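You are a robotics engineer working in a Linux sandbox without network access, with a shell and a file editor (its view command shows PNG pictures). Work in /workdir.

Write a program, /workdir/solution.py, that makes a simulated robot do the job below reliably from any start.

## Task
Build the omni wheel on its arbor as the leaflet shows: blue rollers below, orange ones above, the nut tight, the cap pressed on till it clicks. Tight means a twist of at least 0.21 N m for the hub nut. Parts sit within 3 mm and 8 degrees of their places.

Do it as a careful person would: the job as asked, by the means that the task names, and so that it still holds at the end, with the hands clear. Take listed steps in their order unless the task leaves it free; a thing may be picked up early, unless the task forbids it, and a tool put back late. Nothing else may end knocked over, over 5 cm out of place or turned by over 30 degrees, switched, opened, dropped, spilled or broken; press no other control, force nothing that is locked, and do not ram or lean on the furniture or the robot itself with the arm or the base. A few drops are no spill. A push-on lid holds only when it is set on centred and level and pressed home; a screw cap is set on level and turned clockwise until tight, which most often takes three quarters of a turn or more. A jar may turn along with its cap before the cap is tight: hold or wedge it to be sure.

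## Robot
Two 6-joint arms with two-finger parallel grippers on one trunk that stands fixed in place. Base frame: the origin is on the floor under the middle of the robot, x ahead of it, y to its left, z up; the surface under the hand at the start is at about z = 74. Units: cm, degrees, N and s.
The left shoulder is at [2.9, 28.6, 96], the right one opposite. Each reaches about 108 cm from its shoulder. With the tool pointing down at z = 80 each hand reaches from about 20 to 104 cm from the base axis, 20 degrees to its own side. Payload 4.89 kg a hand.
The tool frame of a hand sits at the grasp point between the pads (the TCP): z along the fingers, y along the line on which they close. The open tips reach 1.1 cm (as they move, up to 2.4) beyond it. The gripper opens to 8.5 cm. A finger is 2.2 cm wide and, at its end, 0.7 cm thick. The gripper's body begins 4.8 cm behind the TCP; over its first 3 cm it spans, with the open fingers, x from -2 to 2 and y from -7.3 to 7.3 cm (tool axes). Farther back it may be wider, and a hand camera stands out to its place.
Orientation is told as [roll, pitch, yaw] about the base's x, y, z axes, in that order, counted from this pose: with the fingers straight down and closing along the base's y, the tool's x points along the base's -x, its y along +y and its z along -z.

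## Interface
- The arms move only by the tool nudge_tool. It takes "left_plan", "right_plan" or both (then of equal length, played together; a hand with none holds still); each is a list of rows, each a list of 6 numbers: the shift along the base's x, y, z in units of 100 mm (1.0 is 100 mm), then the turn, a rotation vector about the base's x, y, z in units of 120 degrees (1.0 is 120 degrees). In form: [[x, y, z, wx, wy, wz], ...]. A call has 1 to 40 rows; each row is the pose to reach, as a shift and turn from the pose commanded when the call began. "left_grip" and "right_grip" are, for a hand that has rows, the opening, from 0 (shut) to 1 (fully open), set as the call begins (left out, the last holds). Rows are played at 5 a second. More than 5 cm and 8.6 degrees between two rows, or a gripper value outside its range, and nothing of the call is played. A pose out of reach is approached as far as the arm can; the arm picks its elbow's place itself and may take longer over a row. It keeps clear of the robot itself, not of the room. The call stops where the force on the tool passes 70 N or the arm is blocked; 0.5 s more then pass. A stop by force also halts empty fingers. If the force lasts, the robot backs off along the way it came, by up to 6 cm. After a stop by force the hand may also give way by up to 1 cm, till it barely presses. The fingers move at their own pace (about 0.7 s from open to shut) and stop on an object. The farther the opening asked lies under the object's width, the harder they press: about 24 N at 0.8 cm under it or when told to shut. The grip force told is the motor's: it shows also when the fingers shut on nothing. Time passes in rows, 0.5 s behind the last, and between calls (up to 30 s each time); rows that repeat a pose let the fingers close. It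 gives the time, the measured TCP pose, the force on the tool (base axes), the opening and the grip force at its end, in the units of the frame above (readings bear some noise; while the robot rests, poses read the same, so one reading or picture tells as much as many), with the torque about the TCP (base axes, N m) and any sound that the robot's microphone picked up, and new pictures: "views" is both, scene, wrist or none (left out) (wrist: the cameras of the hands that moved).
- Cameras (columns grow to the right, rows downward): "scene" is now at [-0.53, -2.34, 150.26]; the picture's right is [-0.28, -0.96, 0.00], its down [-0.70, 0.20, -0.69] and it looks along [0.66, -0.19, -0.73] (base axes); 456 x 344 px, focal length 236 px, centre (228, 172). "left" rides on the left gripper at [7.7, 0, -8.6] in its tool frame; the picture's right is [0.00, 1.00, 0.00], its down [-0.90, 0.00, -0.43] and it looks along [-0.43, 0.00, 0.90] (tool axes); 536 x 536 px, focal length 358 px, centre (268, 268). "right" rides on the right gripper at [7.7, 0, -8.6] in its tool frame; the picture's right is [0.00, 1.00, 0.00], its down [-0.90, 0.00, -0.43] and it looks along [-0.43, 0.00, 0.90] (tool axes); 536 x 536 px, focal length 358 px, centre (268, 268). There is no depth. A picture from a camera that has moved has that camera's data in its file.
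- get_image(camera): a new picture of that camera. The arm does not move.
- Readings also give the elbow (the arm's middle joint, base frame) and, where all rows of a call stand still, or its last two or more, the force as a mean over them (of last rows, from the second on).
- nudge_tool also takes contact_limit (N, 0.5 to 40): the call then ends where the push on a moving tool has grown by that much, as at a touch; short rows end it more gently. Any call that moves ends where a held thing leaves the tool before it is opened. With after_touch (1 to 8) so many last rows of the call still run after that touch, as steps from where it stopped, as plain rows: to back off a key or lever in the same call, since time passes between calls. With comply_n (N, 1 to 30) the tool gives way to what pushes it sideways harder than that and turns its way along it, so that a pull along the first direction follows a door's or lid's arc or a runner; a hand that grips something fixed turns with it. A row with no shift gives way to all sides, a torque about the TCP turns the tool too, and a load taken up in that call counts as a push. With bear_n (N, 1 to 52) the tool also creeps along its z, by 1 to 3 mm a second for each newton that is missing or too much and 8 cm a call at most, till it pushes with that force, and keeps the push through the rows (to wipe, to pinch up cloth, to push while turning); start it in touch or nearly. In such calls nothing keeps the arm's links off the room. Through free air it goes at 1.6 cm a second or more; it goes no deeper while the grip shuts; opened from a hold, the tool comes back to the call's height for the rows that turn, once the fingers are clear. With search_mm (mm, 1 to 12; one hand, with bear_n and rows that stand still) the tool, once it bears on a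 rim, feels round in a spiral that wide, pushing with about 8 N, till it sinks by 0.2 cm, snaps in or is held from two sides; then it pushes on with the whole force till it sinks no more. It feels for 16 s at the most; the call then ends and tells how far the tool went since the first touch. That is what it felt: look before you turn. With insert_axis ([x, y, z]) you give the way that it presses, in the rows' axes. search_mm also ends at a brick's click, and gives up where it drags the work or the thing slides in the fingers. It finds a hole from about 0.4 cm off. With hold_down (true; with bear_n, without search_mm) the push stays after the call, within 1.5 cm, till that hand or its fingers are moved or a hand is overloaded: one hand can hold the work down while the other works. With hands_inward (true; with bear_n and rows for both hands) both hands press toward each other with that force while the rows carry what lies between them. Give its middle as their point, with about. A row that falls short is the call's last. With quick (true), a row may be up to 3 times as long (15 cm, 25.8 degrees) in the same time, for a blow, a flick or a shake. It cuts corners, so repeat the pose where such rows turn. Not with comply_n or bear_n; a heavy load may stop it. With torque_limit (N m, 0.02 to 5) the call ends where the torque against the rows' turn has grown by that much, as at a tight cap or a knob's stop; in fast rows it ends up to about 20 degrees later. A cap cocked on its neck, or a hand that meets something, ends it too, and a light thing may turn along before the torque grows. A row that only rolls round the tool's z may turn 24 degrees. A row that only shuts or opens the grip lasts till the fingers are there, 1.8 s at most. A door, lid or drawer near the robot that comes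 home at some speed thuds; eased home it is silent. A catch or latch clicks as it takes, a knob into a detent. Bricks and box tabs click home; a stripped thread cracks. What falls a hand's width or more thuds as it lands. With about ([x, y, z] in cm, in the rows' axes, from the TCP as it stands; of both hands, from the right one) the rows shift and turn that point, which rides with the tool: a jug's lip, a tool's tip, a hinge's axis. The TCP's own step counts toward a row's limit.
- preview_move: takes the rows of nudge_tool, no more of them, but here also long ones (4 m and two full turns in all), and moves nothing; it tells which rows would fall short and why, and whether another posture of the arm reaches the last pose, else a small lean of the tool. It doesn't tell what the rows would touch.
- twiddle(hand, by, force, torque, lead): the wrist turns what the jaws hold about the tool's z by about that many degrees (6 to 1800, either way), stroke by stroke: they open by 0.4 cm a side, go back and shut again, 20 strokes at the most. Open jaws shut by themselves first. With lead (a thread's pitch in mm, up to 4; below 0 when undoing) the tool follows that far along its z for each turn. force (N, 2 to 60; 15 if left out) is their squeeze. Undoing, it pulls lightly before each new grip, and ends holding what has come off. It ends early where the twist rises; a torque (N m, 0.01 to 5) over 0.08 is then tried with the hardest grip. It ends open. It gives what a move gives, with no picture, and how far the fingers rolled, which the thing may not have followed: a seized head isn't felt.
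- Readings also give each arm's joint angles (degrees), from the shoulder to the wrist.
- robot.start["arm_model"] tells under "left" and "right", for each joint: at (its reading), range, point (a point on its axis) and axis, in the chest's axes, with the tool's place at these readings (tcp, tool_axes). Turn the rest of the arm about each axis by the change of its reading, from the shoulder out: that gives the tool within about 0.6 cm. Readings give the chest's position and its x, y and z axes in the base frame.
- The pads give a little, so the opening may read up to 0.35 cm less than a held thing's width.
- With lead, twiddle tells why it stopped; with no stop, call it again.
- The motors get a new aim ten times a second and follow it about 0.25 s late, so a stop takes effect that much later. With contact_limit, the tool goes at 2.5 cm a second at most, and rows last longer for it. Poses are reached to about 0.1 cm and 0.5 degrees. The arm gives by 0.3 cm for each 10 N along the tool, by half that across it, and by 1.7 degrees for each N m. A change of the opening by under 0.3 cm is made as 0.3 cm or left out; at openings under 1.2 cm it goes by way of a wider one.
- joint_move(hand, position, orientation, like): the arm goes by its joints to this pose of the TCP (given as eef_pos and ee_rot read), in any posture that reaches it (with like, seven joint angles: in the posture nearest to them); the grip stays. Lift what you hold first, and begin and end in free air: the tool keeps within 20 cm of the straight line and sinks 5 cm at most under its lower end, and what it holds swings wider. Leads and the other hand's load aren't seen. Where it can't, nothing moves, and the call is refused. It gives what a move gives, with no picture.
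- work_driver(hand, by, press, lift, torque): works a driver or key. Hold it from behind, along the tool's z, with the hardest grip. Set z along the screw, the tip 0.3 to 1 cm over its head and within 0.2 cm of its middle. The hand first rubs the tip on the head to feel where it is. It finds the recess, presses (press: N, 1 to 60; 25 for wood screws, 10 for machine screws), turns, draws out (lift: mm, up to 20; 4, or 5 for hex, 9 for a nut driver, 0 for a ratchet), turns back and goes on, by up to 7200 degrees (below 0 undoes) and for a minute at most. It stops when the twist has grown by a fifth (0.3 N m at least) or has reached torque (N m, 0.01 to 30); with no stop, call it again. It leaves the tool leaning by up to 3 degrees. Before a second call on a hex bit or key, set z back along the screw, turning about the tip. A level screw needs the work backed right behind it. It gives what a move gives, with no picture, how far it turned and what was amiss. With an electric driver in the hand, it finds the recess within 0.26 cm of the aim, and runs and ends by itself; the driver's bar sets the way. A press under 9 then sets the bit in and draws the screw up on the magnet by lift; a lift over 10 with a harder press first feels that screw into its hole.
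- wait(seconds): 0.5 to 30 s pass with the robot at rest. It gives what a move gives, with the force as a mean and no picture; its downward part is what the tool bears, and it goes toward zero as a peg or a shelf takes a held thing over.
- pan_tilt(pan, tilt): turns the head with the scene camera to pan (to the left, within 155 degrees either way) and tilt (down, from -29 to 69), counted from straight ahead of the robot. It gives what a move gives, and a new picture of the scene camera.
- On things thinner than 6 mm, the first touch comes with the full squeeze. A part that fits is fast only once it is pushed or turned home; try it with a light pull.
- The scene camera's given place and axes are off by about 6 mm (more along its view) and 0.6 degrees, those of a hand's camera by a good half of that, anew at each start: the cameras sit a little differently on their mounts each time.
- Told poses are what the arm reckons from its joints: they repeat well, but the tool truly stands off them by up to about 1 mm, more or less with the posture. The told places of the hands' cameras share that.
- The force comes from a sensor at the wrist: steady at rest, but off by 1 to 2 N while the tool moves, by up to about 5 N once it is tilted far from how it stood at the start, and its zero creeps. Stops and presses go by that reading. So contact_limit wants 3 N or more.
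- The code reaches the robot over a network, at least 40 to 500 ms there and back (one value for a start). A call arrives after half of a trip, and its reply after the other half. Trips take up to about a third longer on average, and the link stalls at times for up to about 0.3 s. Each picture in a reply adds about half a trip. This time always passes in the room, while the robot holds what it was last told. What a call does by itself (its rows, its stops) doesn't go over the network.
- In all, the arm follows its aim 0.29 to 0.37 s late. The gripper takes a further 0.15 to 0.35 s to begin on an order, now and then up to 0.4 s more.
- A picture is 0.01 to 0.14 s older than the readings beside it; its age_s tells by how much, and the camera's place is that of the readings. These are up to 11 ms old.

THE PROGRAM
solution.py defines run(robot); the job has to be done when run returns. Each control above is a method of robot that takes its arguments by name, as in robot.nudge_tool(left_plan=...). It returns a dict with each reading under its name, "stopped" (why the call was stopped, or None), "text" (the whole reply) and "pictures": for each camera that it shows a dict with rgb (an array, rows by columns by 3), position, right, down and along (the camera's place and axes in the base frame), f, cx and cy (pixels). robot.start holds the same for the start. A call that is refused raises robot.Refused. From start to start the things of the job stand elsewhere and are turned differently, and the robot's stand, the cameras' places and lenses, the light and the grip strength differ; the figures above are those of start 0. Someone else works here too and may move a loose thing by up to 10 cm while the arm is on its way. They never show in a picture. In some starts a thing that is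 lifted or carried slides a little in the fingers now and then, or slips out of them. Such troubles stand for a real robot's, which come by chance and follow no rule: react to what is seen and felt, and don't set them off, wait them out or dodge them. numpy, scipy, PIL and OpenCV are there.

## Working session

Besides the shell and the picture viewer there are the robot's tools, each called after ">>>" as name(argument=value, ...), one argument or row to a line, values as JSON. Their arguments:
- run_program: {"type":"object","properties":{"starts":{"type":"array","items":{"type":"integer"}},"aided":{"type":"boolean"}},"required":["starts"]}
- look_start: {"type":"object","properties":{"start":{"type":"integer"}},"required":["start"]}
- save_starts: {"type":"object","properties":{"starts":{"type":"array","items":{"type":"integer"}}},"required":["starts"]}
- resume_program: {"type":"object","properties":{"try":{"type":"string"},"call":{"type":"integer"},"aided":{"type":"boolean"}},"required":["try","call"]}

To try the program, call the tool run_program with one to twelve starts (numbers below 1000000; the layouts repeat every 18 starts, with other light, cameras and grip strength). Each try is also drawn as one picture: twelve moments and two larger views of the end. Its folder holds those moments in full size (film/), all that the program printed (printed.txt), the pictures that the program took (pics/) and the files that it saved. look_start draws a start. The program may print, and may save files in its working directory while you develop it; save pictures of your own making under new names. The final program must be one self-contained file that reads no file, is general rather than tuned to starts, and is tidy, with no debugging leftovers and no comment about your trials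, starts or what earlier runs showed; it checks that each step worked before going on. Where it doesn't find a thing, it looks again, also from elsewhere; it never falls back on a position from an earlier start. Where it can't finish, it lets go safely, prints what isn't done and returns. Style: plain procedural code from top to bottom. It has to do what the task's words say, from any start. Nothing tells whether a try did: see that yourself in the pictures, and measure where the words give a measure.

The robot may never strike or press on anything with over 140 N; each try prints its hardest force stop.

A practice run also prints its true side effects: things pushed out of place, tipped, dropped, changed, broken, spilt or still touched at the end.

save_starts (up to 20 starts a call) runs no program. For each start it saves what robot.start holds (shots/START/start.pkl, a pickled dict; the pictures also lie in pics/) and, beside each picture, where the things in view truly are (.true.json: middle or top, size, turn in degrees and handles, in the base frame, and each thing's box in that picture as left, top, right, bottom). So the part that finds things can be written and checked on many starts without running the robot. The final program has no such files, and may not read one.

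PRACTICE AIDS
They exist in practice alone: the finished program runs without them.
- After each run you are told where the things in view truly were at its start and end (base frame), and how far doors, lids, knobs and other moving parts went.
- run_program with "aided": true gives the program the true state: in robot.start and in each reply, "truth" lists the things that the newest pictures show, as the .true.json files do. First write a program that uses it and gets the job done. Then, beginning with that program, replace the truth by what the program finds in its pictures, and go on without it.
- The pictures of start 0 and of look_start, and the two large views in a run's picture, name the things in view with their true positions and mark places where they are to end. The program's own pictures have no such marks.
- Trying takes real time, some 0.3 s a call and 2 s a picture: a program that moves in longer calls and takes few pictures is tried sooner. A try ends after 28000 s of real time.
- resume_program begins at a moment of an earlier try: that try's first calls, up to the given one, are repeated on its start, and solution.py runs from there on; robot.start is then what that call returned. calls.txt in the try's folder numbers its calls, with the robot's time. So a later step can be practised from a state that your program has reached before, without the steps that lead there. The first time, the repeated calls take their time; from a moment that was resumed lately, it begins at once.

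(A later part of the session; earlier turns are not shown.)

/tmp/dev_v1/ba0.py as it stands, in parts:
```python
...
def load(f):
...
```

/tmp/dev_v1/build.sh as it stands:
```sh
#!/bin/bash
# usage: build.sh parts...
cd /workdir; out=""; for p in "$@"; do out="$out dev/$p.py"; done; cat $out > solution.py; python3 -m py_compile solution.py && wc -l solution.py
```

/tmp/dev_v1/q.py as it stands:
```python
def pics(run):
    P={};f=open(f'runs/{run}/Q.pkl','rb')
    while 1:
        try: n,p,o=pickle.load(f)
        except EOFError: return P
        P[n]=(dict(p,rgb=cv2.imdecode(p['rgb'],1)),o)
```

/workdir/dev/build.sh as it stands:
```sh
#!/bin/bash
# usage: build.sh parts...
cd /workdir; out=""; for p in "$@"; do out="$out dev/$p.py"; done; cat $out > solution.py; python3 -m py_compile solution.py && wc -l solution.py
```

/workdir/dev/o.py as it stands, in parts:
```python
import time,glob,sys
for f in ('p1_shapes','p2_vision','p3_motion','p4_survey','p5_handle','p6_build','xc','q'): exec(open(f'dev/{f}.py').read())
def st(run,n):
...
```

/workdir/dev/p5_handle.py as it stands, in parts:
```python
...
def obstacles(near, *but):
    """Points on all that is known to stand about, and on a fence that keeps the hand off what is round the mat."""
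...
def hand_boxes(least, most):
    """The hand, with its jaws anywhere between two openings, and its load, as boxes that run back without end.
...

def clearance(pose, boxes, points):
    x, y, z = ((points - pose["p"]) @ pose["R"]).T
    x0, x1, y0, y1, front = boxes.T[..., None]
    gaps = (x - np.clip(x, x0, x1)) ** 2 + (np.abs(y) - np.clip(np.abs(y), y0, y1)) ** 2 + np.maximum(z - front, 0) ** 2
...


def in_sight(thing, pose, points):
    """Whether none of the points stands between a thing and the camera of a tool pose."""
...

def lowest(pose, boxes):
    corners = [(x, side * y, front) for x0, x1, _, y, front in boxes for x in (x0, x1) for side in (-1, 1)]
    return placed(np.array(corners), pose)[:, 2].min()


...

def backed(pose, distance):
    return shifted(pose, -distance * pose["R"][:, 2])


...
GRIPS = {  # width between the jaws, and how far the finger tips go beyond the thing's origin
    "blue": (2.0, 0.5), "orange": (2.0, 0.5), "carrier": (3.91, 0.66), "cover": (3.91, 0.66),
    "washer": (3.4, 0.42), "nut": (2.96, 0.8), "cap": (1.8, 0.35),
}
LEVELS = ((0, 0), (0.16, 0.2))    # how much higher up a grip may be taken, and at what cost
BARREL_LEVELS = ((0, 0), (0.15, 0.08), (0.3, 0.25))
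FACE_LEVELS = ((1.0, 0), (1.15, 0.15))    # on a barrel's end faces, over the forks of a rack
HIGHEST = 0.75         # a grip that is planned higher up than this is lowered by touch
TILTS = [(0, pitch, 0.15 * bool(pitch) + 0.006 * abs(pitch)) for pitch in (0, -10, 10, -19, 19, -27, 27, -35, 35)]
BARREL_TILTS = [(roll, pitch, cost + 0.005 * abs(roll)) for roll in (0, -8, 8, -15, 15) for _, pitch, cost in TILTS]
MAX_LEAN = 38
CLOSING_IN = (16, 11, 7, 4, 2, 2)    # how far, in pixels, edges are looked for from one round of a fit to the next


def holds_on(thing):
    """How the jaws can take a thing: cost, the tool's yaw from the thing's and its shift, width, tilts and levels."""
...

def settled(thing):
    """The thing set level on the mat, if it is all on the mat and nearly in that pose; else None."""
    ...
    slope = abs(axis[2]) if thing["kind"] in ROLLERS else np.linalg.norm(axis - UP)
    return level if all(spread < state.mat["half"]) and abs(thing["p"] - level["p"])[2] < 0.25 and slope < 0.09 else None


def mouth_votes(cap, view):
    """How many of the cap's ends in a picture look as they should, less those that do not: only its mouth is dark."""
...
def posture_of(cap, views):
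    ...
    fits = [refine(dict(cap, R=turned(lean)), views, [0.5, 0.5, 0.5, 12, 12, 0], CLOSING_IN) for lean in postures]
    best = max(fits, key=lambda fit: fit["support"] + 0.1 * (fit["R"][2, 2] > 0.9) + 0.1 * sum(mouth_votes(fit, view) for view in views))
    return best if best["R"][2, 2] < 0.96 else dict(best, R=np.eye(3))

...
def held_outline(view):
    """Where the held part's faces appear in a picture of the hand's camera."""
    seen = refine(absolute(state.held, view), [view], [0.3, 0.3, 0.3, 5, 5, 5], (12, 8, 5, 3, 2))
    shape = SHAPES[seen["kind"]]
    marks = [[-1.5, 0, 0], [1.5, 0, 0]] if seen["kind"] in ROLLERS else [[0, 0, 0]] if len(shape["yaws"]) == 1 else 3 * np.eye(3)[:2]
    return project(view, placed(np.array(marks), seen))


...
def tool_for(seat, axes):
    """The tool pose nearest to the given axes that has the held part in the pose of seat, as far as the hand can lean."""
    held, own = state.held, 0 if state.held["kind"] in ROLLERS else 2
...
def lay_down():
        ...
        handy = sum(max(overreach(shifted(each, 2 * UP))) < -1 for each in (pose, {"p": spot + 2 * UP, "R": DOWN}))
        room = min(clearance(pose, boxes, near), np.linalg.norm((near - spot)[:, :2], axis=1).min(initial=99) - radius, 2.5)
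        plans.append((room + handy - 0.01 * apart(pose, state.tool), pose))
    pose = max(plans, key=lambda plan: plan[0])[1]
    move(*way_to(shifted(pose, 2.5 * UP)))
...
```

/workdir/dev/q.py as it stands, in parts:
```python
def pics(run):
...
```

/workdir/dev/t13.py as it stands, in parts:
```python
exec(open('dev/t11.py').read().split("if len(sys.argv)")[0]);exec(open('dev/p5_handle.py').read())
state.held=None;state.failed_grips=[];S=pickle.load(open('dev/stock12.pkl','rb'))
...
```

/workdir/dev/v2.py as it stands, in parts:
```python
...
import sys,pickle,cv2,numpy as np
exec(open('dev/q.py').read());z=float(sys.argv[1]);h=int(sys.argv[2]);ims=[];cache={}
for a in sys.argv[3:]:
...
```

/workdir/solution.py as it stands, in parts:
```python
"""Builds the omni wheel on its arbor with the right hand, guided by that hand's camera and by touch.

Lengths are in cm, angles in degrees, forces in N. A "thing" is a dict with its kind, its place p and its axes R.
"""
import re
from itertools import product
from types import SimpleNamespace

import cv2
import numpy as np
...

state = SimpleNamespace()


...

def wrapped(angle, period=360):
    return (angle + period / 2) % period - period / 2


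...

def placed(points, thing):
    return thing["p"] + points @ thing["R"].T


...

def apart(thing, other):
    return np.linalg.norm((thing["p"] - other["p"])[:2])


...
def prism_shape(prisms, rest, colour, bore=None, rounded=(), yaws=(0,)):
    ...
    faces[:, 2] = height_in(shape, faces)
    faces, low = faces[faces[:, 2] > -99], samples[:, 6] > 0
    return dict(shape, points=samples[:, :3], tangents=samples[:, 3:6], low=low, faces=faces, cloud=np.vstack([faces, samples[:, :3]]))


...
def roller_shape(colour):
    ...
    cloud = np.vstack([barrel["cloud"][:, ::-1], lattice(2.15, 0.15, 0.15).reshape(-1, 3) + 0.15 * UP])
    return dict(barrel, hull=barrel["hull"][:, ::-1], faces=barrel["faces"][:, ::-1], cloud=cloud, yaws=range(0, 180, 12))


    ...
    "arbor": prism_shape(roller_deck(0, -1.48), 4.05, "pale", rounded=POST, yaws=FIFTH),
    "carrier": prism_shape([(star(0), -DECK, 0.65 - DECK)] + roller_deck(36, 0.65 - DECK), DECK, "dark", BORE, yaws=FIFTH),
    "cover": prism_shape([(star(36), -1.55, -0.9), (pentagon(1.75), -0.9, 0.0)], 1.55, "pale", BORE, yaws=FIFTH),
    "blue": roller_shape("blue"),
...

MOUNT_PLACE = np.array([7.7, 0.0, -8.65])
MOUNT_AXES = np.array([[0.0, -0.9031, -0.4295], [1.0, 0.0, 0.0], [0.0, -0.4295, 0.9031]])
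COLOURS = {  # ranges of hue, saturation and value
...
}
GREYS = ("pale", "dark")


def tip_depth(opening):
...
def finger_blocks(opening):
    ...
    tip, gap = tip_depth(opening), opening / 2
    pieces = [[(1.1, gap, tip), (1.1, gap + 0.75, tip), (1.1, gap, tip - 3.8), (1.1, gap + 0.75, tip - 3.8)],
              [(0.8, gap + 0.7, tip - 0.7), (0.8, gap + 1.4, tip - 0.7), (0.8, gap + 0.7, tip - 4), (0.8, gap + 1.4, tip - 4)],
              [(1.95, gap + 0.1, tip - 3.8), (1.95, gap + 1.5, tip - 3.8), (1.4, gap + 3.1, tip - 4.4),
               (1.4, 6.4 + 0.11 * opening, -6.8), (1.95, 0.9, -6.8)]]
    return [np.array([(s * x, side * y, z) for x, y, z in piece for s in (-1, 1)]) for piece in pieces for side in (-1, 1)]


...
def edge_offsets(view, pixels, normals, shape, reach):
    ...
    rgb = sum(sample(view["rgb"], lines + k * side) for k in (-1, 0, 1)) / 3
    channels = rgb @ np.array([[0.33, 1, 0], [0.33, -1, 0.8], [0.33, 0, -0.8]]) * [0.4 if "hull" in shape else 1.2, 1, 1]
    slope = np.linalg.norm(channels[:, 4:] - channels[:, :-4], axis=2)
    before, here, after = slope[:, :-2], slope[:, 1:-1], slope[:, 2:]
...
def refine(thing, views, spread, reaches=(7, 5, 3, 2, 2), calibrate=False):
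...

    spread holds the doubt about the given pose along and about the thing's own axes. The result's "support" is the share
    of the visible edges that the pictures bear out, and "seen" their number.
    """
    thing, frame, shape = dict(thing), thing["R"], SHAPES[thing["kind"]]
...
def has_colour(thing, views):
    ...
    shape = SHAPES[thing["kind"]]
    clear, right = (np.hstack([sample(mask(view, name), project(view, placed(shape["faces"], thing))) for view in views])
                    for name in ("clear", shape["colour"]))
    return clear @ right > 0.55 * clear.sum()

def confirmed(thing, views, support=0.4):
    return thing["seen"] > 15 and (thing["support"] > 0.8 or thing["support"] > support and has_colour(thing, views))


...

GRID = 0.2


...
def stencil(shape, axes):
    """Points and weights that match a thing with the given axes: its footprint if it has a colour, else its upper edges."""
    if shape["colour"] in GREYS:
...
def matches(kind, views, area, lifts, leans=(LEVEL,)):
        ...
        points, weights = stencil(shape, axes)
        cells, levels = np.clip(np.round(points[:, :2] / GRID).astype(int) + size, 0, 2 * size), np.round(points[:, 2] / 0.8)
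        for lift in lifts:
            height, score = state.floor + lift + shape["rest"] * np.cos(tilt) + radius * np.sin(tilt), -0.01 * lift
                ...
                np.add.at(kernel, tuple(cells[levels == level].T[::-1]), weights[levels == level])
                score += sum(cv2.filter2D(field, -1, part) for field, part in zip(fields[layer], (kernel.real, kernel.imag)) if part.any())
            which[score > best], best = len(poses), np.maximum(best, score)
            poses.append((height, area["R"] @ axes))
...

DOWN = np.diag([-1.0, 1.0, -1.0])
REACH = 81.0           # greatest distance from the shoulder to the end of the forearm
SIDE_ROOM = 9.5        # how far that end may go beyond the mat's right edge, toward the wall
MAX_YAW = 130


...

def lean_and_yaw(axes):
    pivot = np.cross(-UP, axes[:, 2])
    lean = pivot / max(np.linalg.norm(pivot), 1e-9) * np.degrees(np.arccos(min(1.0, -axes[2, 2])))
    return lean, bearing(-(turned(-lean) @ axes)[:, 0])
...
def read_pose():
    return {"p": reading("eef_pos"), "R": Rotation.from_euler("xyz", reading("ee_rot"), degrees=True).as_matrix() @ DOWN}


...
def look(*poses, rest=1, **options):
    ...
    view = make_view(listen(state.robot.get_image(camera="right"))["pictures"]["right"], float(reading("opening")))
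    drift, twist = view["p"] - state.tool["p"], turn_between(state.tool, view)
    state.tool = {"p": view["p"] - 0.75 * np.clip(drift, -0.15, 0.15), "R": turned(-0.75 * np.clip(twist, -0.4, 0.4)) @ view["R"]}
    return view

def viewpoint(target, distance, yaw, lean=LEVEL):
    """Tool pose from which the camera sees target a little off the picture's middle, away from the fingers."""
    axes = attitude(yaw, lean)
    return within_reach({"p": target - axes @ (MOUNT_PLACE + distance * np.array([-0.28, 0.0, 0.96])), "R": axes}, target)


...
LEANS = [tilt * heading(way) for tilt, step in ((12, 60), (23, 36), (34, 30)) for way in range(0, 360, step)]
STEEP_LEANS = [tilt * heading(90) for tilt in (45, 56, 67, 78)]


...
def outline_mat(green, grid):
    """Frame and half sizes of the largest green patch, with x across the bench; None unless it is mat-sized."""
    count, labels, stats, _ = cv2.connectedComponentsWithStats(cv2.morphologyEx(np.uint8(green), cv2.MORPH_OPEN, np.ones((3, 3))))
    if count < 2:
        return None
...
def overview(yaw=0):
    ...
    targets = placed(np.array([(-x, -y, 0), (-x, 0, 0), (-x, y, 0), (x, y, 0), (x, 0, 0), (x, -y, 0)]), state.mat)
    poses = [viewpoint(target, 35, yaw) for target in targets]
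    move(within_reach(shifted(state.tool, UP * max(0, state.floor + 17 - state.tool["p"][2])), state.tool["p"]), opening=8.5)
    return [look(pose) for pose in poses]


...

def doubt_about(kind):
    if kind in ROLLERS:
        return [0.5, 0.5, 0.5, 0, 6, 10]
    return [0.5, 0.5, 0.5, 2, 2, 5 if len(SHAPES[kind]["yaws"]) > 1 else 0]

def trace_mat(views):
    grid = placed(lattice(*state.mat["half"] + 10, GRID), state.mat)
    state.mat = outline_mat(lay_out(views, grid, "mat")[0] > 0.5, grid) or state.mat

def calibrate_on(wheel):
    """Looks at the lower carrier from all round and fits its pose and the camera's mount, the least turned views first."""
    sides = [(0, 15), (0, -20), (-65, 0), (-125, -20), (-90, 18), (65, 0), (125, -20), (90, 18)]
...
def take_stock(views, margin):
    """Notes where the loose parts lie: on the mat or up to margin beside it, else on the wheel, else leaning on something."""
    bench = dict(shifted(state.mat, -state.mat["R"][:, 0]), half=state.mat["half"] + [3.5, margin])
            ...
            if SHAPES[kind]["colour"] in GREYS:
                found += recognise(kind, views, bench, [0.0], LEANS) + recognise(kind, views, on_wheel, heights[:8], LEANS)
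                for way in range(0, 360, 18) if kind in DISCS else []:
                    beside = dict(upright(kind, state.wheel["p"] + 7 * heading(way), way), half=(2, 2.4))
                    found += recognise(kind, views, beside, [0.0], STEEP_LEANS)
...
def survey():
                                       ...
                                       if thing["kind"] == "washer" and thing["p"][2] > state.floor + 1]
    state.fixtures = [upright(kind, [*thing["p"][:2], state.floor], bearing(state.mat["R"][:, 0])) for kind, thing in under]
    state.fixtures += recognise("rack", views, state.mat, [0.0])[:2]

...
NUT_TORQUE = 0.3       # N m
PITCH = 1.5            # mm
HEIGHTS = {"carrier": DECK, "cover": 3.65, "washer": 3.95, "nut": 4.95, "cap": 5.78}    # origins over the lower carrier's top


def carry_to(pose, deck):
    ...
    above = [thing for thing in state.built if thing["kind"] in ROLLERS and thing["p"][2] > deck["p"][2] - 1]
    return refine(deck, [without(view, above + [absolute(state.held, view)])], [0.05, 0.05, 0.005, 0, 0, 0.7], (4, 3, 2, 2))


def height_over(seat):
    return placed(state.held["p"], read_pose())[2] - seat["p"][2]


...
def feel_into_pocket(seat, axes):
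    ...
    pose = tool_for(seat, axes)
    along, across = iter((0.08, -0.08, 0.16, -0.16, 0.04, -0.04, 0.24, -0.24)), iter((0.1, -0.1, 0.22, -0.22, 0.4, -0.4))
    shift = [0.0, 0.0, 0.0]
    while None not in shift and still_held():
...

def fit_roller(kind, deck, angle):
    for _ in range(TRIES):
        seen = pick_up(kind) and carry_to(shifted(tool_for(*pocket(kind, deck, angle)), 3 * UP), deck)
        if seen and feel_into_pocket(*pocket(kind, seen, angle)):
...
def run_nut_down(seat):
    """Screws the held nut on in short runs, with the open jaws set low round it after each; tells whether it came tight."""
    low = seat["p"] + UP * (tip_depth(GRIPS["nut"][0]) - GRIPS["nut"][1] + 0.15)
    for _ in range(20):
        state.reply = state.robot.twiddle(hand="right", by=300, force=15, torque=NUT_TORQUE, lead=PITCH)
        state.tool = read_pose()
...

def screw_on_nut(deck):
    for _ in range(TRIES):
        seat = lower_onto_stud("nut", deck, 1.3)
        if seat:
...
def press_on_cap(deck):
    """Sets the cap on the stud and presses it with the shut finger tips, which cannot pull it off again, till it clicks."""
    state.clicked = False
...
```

```bash
cd /workdir; cp solution.py dev/before_tidy.py; cat > dev/tidy1.py <<'E'
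def edit(f,pairs):
    s=open(f'dev/{f}.py').read()
    for a,b in pairs:
        assert s.count(a)==1,(f,a,s.count(a))
        s=s.replace(a,b)
    open(f'dev/{f}.py','w').write(s)
edit('p1_shapes',[
('''"""Builds the omni wheel on its arbor with the right hand, guided by that hand's camera and by touch.

Lengths are in cm, angles in degrees, forces in N. A "thing" is a dict with its kind, its place p and its axes R.
"""''','''"""Builds the omni wheel on its arbor with the right hand, guided by that hand's camera and by touch.

The parts are found by fitting their shapes to the pictures. They go on in the leaflet's order: blue rollers, middle
carrier, orange rollers, cover, washer, nut, cap. Each is looked at closely before it is grasped, lowered into place
by touch and checked there; one that was moved, slid or fell is looked for again.

Lengths are in cm, angles in degrees, forces in N. A "pose" is a dict with a place p and axes R in the base frame,
and a "thing" is a pose with a kind.
"""'''),
('''state = SimpleNamespace()
''','''state = SimpleNamespace()    # all that is known about the robot and the bench; see begin()
'''),
('''    faces, low = faces[faces[:, 2] > -99], samples[:, 6] > 0
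    return dict(shape, points=samples[:, :3], tangents=samples[:, 3:6], low=low, faces=faces, cloud=np.vstack([faces, samples[:, :3]]))
''','''    faces, points, low = faces[faces[:, 2] > -99], samples[:, :3], samples[:, 6] > 0
    return dict(shape, points=points, tangents=samples[:, 3:6], low=low, faces=faces, cloud=np.vstack([faces, points]))
'''),
('''    return dict(barrel, hull=barrel["hull"][:, ::-1], faces=barrel["faces"][:, ::-1], cloud=cloud, yaws=range(0, 180, 12))
''','''    hull, faces = barrel["hull"][:, ::-1], barrel["faces"][:, ::-1]
    return dict(barrel, hull=hull, faces=faces, cloud=cloud, yaws=range(0, 180, 12))
'''),
('''    "carrier": prism_shape([(star(0), -DECK, 0.65 - DECK)] + roller_deck(36, 0.65 - DECK), DECK, "dark", BORE, yaws=FIFTH),
''','''    "carrier": prism_shape([(star(0), -DECK, -1.45)] + roller_deck(36, -1.45), DECK, "dark", BORE, yaws=FIFTH),
'''),
('''def wrapped(angle, period=360):
''','''def wrapped(angle, period=360):
    """The equivalent angle that is nearest to zero."""
'''),
('''def placed(points, thing):
''','''def placed(points, thing):
    """Points given in a thing's own frame, in the base frame."""
'''),
('''def apart(thing, other):
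''','''def apart(thing, other):
    """Level distance between two poses."""
'''),
])
edit('p2_vision',[
('''    pieces = [[(1.1, gap, tip), (1.1, gap + 0.75, tip), (1.1, gap, tip - 3.8), (1.1, gap + 0.75, tip - 3.8)],
              [(0.8, gap + 0.7, tip - 0.7), (0.8, gap + 1.4, tip - 0.7), (0.8, gap + 0.7, tip - 4), (0.8, gap + 1.4, tip - 4)],
              [(1.95, gap + 0.1, tip - 3.8), (1.95, gap + 1.5, tip - 3.8), (1.4, gap + 3.1, tip - 4.4),
               (1.4, 6.4 + 0.11 * opening, -6.8), (1.95, 0.9, -6.8)]]
    return [np.array([(s * x, side * y, z) for x, y, z in piece for s in (-1, 1)]) for piece in pieces for side in (-1, 1)]
''','''    pad = [(1.1, gap + y, tip - z) for y in (0, 0.75) for z in (0, 3.8)]
    back = [(0.8, gap + y, tip - z) for y in (0.7, 1.4) for z in (0.7, 4)]
    links = [(1.95, gap + 0.1, tip - 3.8), (1.95, gap + 1.5, tip - 3.8), (1.4, gap + 3.1, tip - 4.4),
             (1.4, 6.4 + 0.11 * opening, -6.8), (1.95, 0.9, -6.8)]
    return [np.array([(face * x, side * y, z) for x, y, z in piece for face in (-1, 1)])
            for piece in (pad, back, links) for side in (-1, 1)]
'''),
('''    channels = rgb @ np.array([[0.33, 1, 0], [0.33, -1, 0.8], [0.33, 0, -0.8]]) * [0.4 if "hull" in shape else 1.2, 1, 1]
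''','''    channels = rgb @ OPPONENTS * [0.4 if "hull" in shape else 1.2, 1, 1]
'''),
('''GREYS = ("pale", "dark")
''','''GREYS = ("pale", "dark")
OPPONENTS = np.array([[0.33, 1, 0], [0.33, -1, 0.8], [0.33, 0, -0.8]])    # brightness, red to green, green to blue
'''),
('''MOUNT_PLACE = np.array([7.7, 0.0, -8.65])
''','''MOUNT_PLACE = np.array([7.7, 0.0, -8.65])    # the hand's camera in the tool frame, before it is calibrated
'''),
('''    spread holds the doubt about the given pose along and about the thing's own axes. The result's "support" is the share
    of the visible edges that the pictures bear out, and "seen" their number.
''','''    spread holds the doubt about the given pose along and about the thing's own axes, and reaches how many pixels off
    an edge is looked for in each round. The result's "support" is the share of the visible edges that the pictures
    bear out, and "seen" their number.
'''),
('''    clear, right = (np.hstack([sample(mask(view, name), project(view, placed(shape["faces"], thing))) for view in views])
''','''    faces = placed(shape["faces"], thing)
    clear, right = (np.hstack([sample(mask(view, name), project(view, faces)) for view in views])
'''),
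('''def confirmed(thing, views, support=0.4):
''','''def confirmed(thing, views, support=0.4):
    """Whether a fitted thing is really there."""
'''),
('''    """Points and weights that match a thing with the given axes: its footprint if it has a colour, else its upper edges."""''',
 '''    """Points and weights that match a thing with the given axes: its upper edges if it is grey, else its footprint."""'''),
('''        cells, levels = np.clip(np.round(points[:, :2] / GRID).astype(int) + size, 0, 2 * size), np.round(points[:, 2] / 0.8)
''','''        cells = np.clip(np.round(points[:, :2] / GRID).astype(int) + size, 0, 2 * size)
        levels = np.round(points[:, 2] / 0.8)
'''),
('''                score += sum(cv2.filter2D(field, -1, part) for field, part in zip(fields[layer], (kernel.real, kernel.imag)) if part.any())
''','''                pairs = zip(fields[layer], (kernel.real, kernel.imag))
                score += sum(cv2.filter2D(field, -1, part) for field, part in pairs if part.any())
'''),
('''GRID = 0.2
''','''GRID = 0.2             # step of the search grids
'''),
])
edit('p3_motion',[
('''    return {"p": reading("eef_pos"), "R": Rotation.from_euler("xyz", reading("ee_rot"), degrees=True).as_matrix() @ DOWN}
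''','''    turn = Rotation.from_euler("xyz", reading("ee_rot"), degrees=True).as_matrix()
    return {"p": reading("eef_pos"), "R": turn @ DOWN}
'''),
('''    drift, twist = view["p"] - state.tool["p"], turn_between(state.tool, view)
    state.tool = {"p": view["p"] - 0.75 * np.clip(drift, -0.15, 0.15), "R": turned(-0.75 * np.clip(twist, -0.4, 0.4)) @ view["R"]}
''','''    drift = np.clip(view["p"] - state.tool["p"], -0.15, 0.15)
    twist = np.clip(turn_between(state.tool, view), -0.4, 0.4)
    state.tool = {"p": view["p"] - 0.75 * drift, "R": turned(-0.75 * twist) @ view["R"]}
'''),
('''    axes = attitude(yaw, lean)
    return within_reach({"p": target - axes @ (MOUNT_PLACE + distance * np.array([-0.28, 0.0, 0.96])), "R": axes}, target)
''','''    axes, aim = attitude(yaw, lean), MOUNT_PLACE + distance * np.array([-0.28, 0.0, 0.96])
    return within_reach({"p": target - axes @ aim, "R": axes}, target)
'''),
('''def lean_and_yaw(axes):
''','''def lean_and_yaw(axes):
    """The lean and the yaw from which attitude() makes these tool axes."""
'''),
('''DOWN = np.diag([-1.0, 1.0, -1.0])
''','''DOWN = np.diag([-1.0, 1.0, -1.0])    # tool axes with the fingers straight down
'''),
('''MAX_YAW = 130
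''','''MAX_YAW = 130          # how far the hand is turned either way
'''),
])
edit('p4_survey',[
('''    count, labels, stats, _ = cv2.connectedComponentsWithStats(cv2.morphologyEx(np.uint8(green), cv2.MORPH_OPEN, np.ones((3, 3))))
''','''    patches = cv2.morphologyEx(np.uint8(green), cv2.MORPH_OPEN, np.ones((3, 3)))
    count, labels, stats, _ = cv2.connectedComponentsWithStats(patches)
'''),
('''    poses = [viewpoint(target, 35, yaw) for target in targets]
    move(within_reach(shifted(state.tool, UP * max(0, state.floor + 17 - state.tool["p"][2])), state.tool["p"]), opening=8.5)
    return [look(pose) for pose in poses]
''','''    rise = max(0, state.floor + 17 - state.tool["p"][2])
    move(within_reach(shifted(state.tool, rise * UP), state.tool["p"]), opening=8.5)
    return [look(viewpoint(target, 35, yaw)) for target in targets]
'''),
('''    """Looks at the lower carrier from all round and fits its pose and the camera's mount, the least turned views first."""''',
 '''    """Looks at the lower carrier from all round and fits its pose together with the camera's mount."""'''),
('''    """Notes where the loose parts lie: on the mat or up to margin beside it, else on the wheel, else leaning on something."""''',
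 '''    """Notes where the loose parts lie: on the mat or up to margin beside it, else on the wheel or leaning."""'''),
('''                found += recognise(kind, views, bench, [0.0], LEANS) + recognise(kind, views, on_wheel, heights[:8], LEANS)
''','''                found += recognise(kind, views, bench, [0.0], LEANS)
                found += recognise(kind, views, on_wheel, heights[:8], LEANS)
'''),
('''    state.fixtures = [upright(kind, [*thing["p"][:2], state.floor], bearing(state.mat["R"][:, 0])) for kind, thing in under]
''','''    yaw = bearing(state.mat["R"][:, 0])
    state.fixtures = [upright(kind, [*thing["p"][:2], state.floor], yaw) for kind, thing in under]
'''),
('''def doubt_about(kind):
''','''def doubt_about(kind):
    """How far off a rough pose may be, along and about the thing's own axes."""
'''),
('''def trace_mat(views):
''','''def trace_mat(views):
    """Corrects the mat's outline by the hand camera's views."""
'''),
('''STEEP_LEANS = [tilt * heading(90) for tilt in (45, 56, 67, 78)]
''','''STEEP_LEANS = [tilt * heading(90) for tilt in (45, 56, 67, 78)]    # of a disc that stands against the wheel
'''),
])
s=open('dev/p5_handle.py').read()
a=s.index('def holds_on(');b=s.index('def settled(')
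s=s[:a]+'''def hold(cost, yaw, shift, width, tilts=TILTS, levels=LEVELS[:1]):
    """One way to take a thing: the tool's yaw from the thing's, its shift in its own axes, and what may be varied."""
    return SimpleNamespace(cost=cost, yaw=yaw, shift=shift, width=width, tilts=tilts, levels=levels)


def holds_on_roller(width):
    """Across the barrel, by the axle's ends, or by the barrel's end faces."""
    for x, yaw in product(0.35 * np.arange(-4, 5), (0, 180)):
        yield hold(0.15 * bool(x) + 0.15 * x * x, yaw, (x, 0, 0), width, BARREL_TILTS, BARREL_LEVELS)
    for x, yaw in product(0.4 * np.arange(-2, 3), (-90, 90)):
        yield hold(0.2 + 0.25 * x * x, yaw, (x, 0, 0), AXLE)
    for yaw in (-90, 90):
        yield hold(0.3, yaw, (0, 0, 0), BARREL, TILTS[:5], FACE_LEVELS)


def holds_on_disc(kind, width):
    """By the five-sided hub or, for a disc that stands steeply, by the hub from aslant or by the plate's rim."""
    first_lobe, plate = 36 * (kind == "carrier"), SHAPES[kind]["rest"] - 0.325
    for way, side in product(range(0, 360, 72), (-1, 1)):
        yield hold(0, way + 90 * side, (0, 0.205 * side, 0), width, TILTS, LEVELS)
        for pitch in (-45, 45, -55, 55, -65, 65):
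            shift = (np.copysign(0.5, pitch), 0.205 * side, 0)
            yield hold(0.15, way + 90 * side, shift, width, [(0, pitch, 0.006 * abs(pitch))], [(0.25, 0)])
        for _, pitch, cost in TILTS:
            shift = (0, plate * side, -4.6) @ turned([0, pitch, 0])
            yield hold(0.1, first_lobe + way - 90 * side, shift, 0.85, [(90 * side, pitch, cost)])


def holds_on(thing):
    """The ways in which the jaws can take a thing."""
    width, slant = GRIPS[thing["kind"]][0], np.degrees(np.arccos(min(1.0, thing["R"][2, 2])))
    if thing["kind"] in ROLLERS:
        return holds_on_roller(width)
    if thing["kind"] in DISCS:
        return holds_on_disc(thing["kind"], width)
    if slant > 45:    # a toppled part is taken from as near its top as the hand can lean
        tilts = [(0, side * (slant - lean), 0.5 - 0.017 * lean) for lean in (0, 12, 19, 26, 33) for side in (-1, 1)]
        return [hold(0, yaw, (x, 0, 0), width, tilts) for yaw in range(0, 360, 10) for x in (0, -0.45, 0.45)]
    return [hold(0, yaw, (0, 0, 0), width, TILTS, LEVELS) for yaw in range(0, 360, 15)]


def grips_on(thing):
    """The tool poses, with width, opening and cost, in which the arm can take a thing."""
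    for way in holds_on(thing):
        for roll, pitch, price in way.tilts:
            axes = thing["R"] @ attitude(way.yaw) @ turned([roll, 0, 0]) @ turned([0, pitch, 0])
            depth = tip_depth(way.width) - GRIPS[thing["kind"]][1]
            grip = backed({"p": thing["p"] + axes @ way.shift, "R": axes, "width": way.width}, depth)
            wrist = abs(bearing(-axes[:, 0]))
            if wrist <= MAX_YAW and -axes[2, 2] >= np.cos(np.radians(MAX_LEAN)) and max(overreach(grip)) <= 0:
                for (higher, more), closer in product(way.levels, (0, 0.6)):
                    cost = way.cost + price + more + 0.15 * closer + 0.0004 * wrist
                    opening, sink = way.width + 1.4 - closer, max(0, higher - HIGHEST)
                    yield dict(backed(grip, higher), opening=opening, cost=cost, sink=sink)


def alike(grip, other):
    return apart(grip, other) < 1 and abs(grip["R"][:, 1] @ other["R"][:, 1]) > 0.94


def plan_grip(thing, *ignored):
    """The grip, with its merit, that leaves the hand the most room and a view of the thing at the least cost."""
    shape, best = SHAPES[thing["kind"]], {"merit": -np.inf}
    outer = shape["cloud"][np.linalg.norm(shape["cloud"][:, :2], axis=1) > 2.4]
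    points = np.vstack([obstacles(thing, thing, *ignored), placed(outer, thing)])
    distance = np.linalg.norm(points - thing["p"], axis=1)
    points = points[(distance < 7) | (distance < 22) & (points[:, 2] > thing["p"][2] + 0.5)]
    floor = np.clip(thing["p"][2] - shape["rest"], state.floor - 0.2, state.floor)
    for grip in sorted(grips_on(thing), key=lambda grip: grip["cost"]):
        if 0.5 - grip["cost"] > best["merit"]:
            boxes = hand_boxes(grip["width"], grip["opening"])
            room = min(clearance(grip, boxes, points), 0.3 + 2 * (lowest(grip, boxes) - floor), 0.5)
            failed = sum(alike(grip, old) for old in state.failed_grips)
            blind = not in_sight(thing, backed(grip, 5), points)
            merit = room - grip["cost"] - (room < 0.03) - 0.25 * failed - 0.5 * blind
            best = max(best, dict(grip, merit=merit), key=lambda plan: plan["merit"])
    return best


'''+s[b:]
open('dev/p5_handle.py','w').write(s)
edit('p5_handle',[
('''    return level if all(spread < state.mat["half"]) and abs(thing["p"] - level["p"])[2] < 0.25 and slope < 0.09 else None
''','''    lying = abs(thing["p"] - level["p"])[2] < 0.25 and slope < 0.09
    return level if lying and all(spread < state.mat["half"]) else None
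'''),
('''    best = max(fits, key=lambda fit: fit["support"] + 0.1 * (fit["R"][2, 2] > 0.9) + 0.1 * sum(mouth_votes(fit, view) for view in views))
''','''    votes = [(fit["R"][2, 2] > 0.9) + sum(mouth_votes(fit, view) for view in views) for fit in fits]
    best = fits[np.argmax([fit["support"] + 0.1 * vote for fit, vote in zip(fits, votes)])]
'''),
('''    """Where the held part's faces appear in a picture of the hand's camera."""
''','''    """Where some marks on the held part appear in a picture of the hand's camera."""
'''),
('''    shape = SHAPES[seen["kind"]]
    marks = [[-1.5, 0, 0], [1.5, 0, 0]] if seen["kind"] in ROLLERS else [[0, 0, 0]] if len(shape["yaws"]) == 1 else 3 * np.eye(3)[:2]
    return project(view, placed(np.array(marks), seen))
''','''    if seen["kind"] in ROLLERS:
        marks = [[-1.5, 0, 0], [1.5, 0, 0]]
    else:
        marks = [[3, 0, 0], [0, 3, 0]] if seen["kind"] in DISCS else [[0, 0, 0]]
    return project(view, placed(np.array(marks), seen))
'''),
('''    """The tool pose nearest to the given axes that has the held part in the pose of seat, as far as the hand can lean."""''',
 '''    """The tool pose nearest to the given axes that puts the held part in its seat, as far as the hand can lean."""'''),
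('''        room = min(clearance(pose, boxes, near), np.linalg.norm((near - spot)[:, :2], axis=1).min(initial=99) - radius, 2.5)
        plans.append((room + handy - 0.01 * apart(pose, state.tool), pose))
''','''        free = np.linalg.norm((near - spot)[:, :2], axis=1).min(initial=99) - radius
        plans.append((min(clearance(pose, boxes, near), free, 2.5) + handy - 0.01 * apart(pose, state.tool), pose))
'''),
('''def clearance(pose, boxes, points):
''','''def clearance(pose, boxes, points):
    """Least distance between the hand's boxes and the points."""
'''),
('''def lowest(pose, boxes):
''','''def lowest(pose, boxes):
    """Height of the lowest corner of the hand's boxes."""
'''),
('''def backed(pose, distance):
''','''def backed(pose, distance):
    """The tool pose drawn back along the fingers."""
'''),
('''TILTS = [(0, pitch, 0.15 * bool(pitch) + 0.006 * abs(pitch)) for pitch in (0, -10, 10, -19, 19, -27, 27, -35, 35)]
''','''PITCHES = (0, -10, 10, -19, 19, -27, 27, -35, 35)
TILTS = [(0, pitch, 0.15 * bool(pitch) + 0.006 * abs(pitch)) for pitch in PITCHES]    # the tool's roll, pitch and cost
'''),
('''MAX_LEAN = 38
''','''MAX_LEAN = 38          # how far the hand is leaned from the vertical
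'''),
])
edit('p6_build',[
('''HEIGHTS = {"carrier": DECK, "cover": 3.65, "washer": 3.95, "nut": 4.95, "cap": 5.78}    # origins over the lower carrier's top
''','''HEIGHTS = {  # the origins of the stacked parts over the lower carrier's top
    "carrier": DECK, "cover": 3.65, "washer": 3.95, "nut": 4.95, "cap": 5.78,
}
'''),
('''PITCH = 1.5            # mm
''','''THREAD = 1.5           # the stud's pitch in mm
'''),
('lead=PITCH','lead=THREAD'),
('''    return refine(deck, [without(view, above + [absolute(state.held, view)])], [0.05, 0.05, 0.005, 0, 0, 0.7], (4, 3, 2, 2))
''','''    view = without(view, above + [absolute(state.held, view)])
    return refine(deck, [view], [0.05, 0.05, 0.005, 0, 0, 0.7], (4, 3, 2, 2))
'''),
('''    along, across = iter((0.08, -0.08, 0.16, -0.16, 0.04, -0.04, 0.24, -0.24)), iter((0.1, -0.1, 0.22, -0.22, 0.4, -0.4))
''','''    along = iter((0.08, -0.08, 0.16, -0.16, 0.04, -0.04, 0.24, -0.24))
    across = iter((0.1, -0.1, 0.22, -0.22, 0.4, -0.4))
'''),
('''    """Screws the held nut on in short runs, with the open jaws set low round it after each; tells whether it came tight."""''',
 '''    """Screws the nut on in short runs, setting the open jaws low round it after each; tells whether it came tight."""'''),
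('''    """Sets the cap on the stud and presses it with the shut finger tips, which cannot pull it off again, till it clicks."""''',
 '''    """Sets the cap on the stud and presses it till it clicks with the shut finger tips, which cannot pull it off."""'''),
('''def fit_roller(kind, deck, angle):
''','''def fit_roller(kind, deck, angle):
    """Puts a roller into the pocket at an angle of a deck."""
'''),
('''def screw_on_nut(deck):
''','''def screw_on_nut(deck):
    """Sets the nut on the stud, screws it down tight and looks whether it sits on the washer."""
'''),
('''def height_over(seat):
''','''def height_over(seat):
    """How far the held part stands over its seat."""
'''),
])
E
python3 dev/tidy1.py && dev/build.sh p1_shapes p2_vision p3_motion p4_survey p5_handle p6_build && awk 'length>120{print FNR": "length}' solution.py
cat > dev/t30.py <<'E'
import pickle,numpy as np,sys
sys.path.insert(0,'dev');sys.path.insert(0,'.')
import before_tidy as A, solution as B
exec(open('dev/q.py').read().replace('import cv2','import cv2')) if 0 else None
for k in A.SHAPES:
    for n,v in A.SHAPES[k].items():
        if isinstance(v,np.ndarray) and not (v.shape==B.SHAPES[k][n].shape and np.allclose(v,B.SHAPES[k][n])): print('shape differs',k,n)
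for run in ('025_start66','025_start63'):
    for M in (A,B): vars(M.state).update(pickle.load(open(f'runs/{run}/state_30.pkl','rb')))
    for a,b in zip(A.state.loose,B.state.loose):
        g,h=A.plan_grip(a),B.plan_grip(b)
        print(a['kind'][:3],np.allclose(g['p'],h['p']) and np.allclose(g['R'],h['R']) and abs(g['merit']-h['merit'])<1e-9,end=' ')
print(all(np.allclose(np.sort(x,0),np.sort(y,0)) for x,y in zip(A.finger_blocks(3),B.finger_blocks(3))))
E
python3 dev/t30.py
```

```text
1279 solution.py
blu True blu True blu True blu True blu True car True ora True ora True ora True ora True ora True cov True was True nut True cap True blu True blu True blu True blu True blu True car True ora True ora True ora True ora True ora True cov True was True nut True cap True True
```

```bash
cd /workdir; ls; ls runs | tail -5; cat dev/build.sh; wc -l solution.py
```

```text
__pycache__
dev
pics
runs
shots
solution.py
start0
view
025_start68
026_start59
026_start61
026_start63
026_start67
#!/bin/bash
# usage: build.sh parts...
cd /workdir; out=""; for p in "$@"; do out="$out dev/$p.py"; done; cat $out > solution.py; python3 -m py_compile solution.py && wc -l solution.py
1279 solution.py
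```

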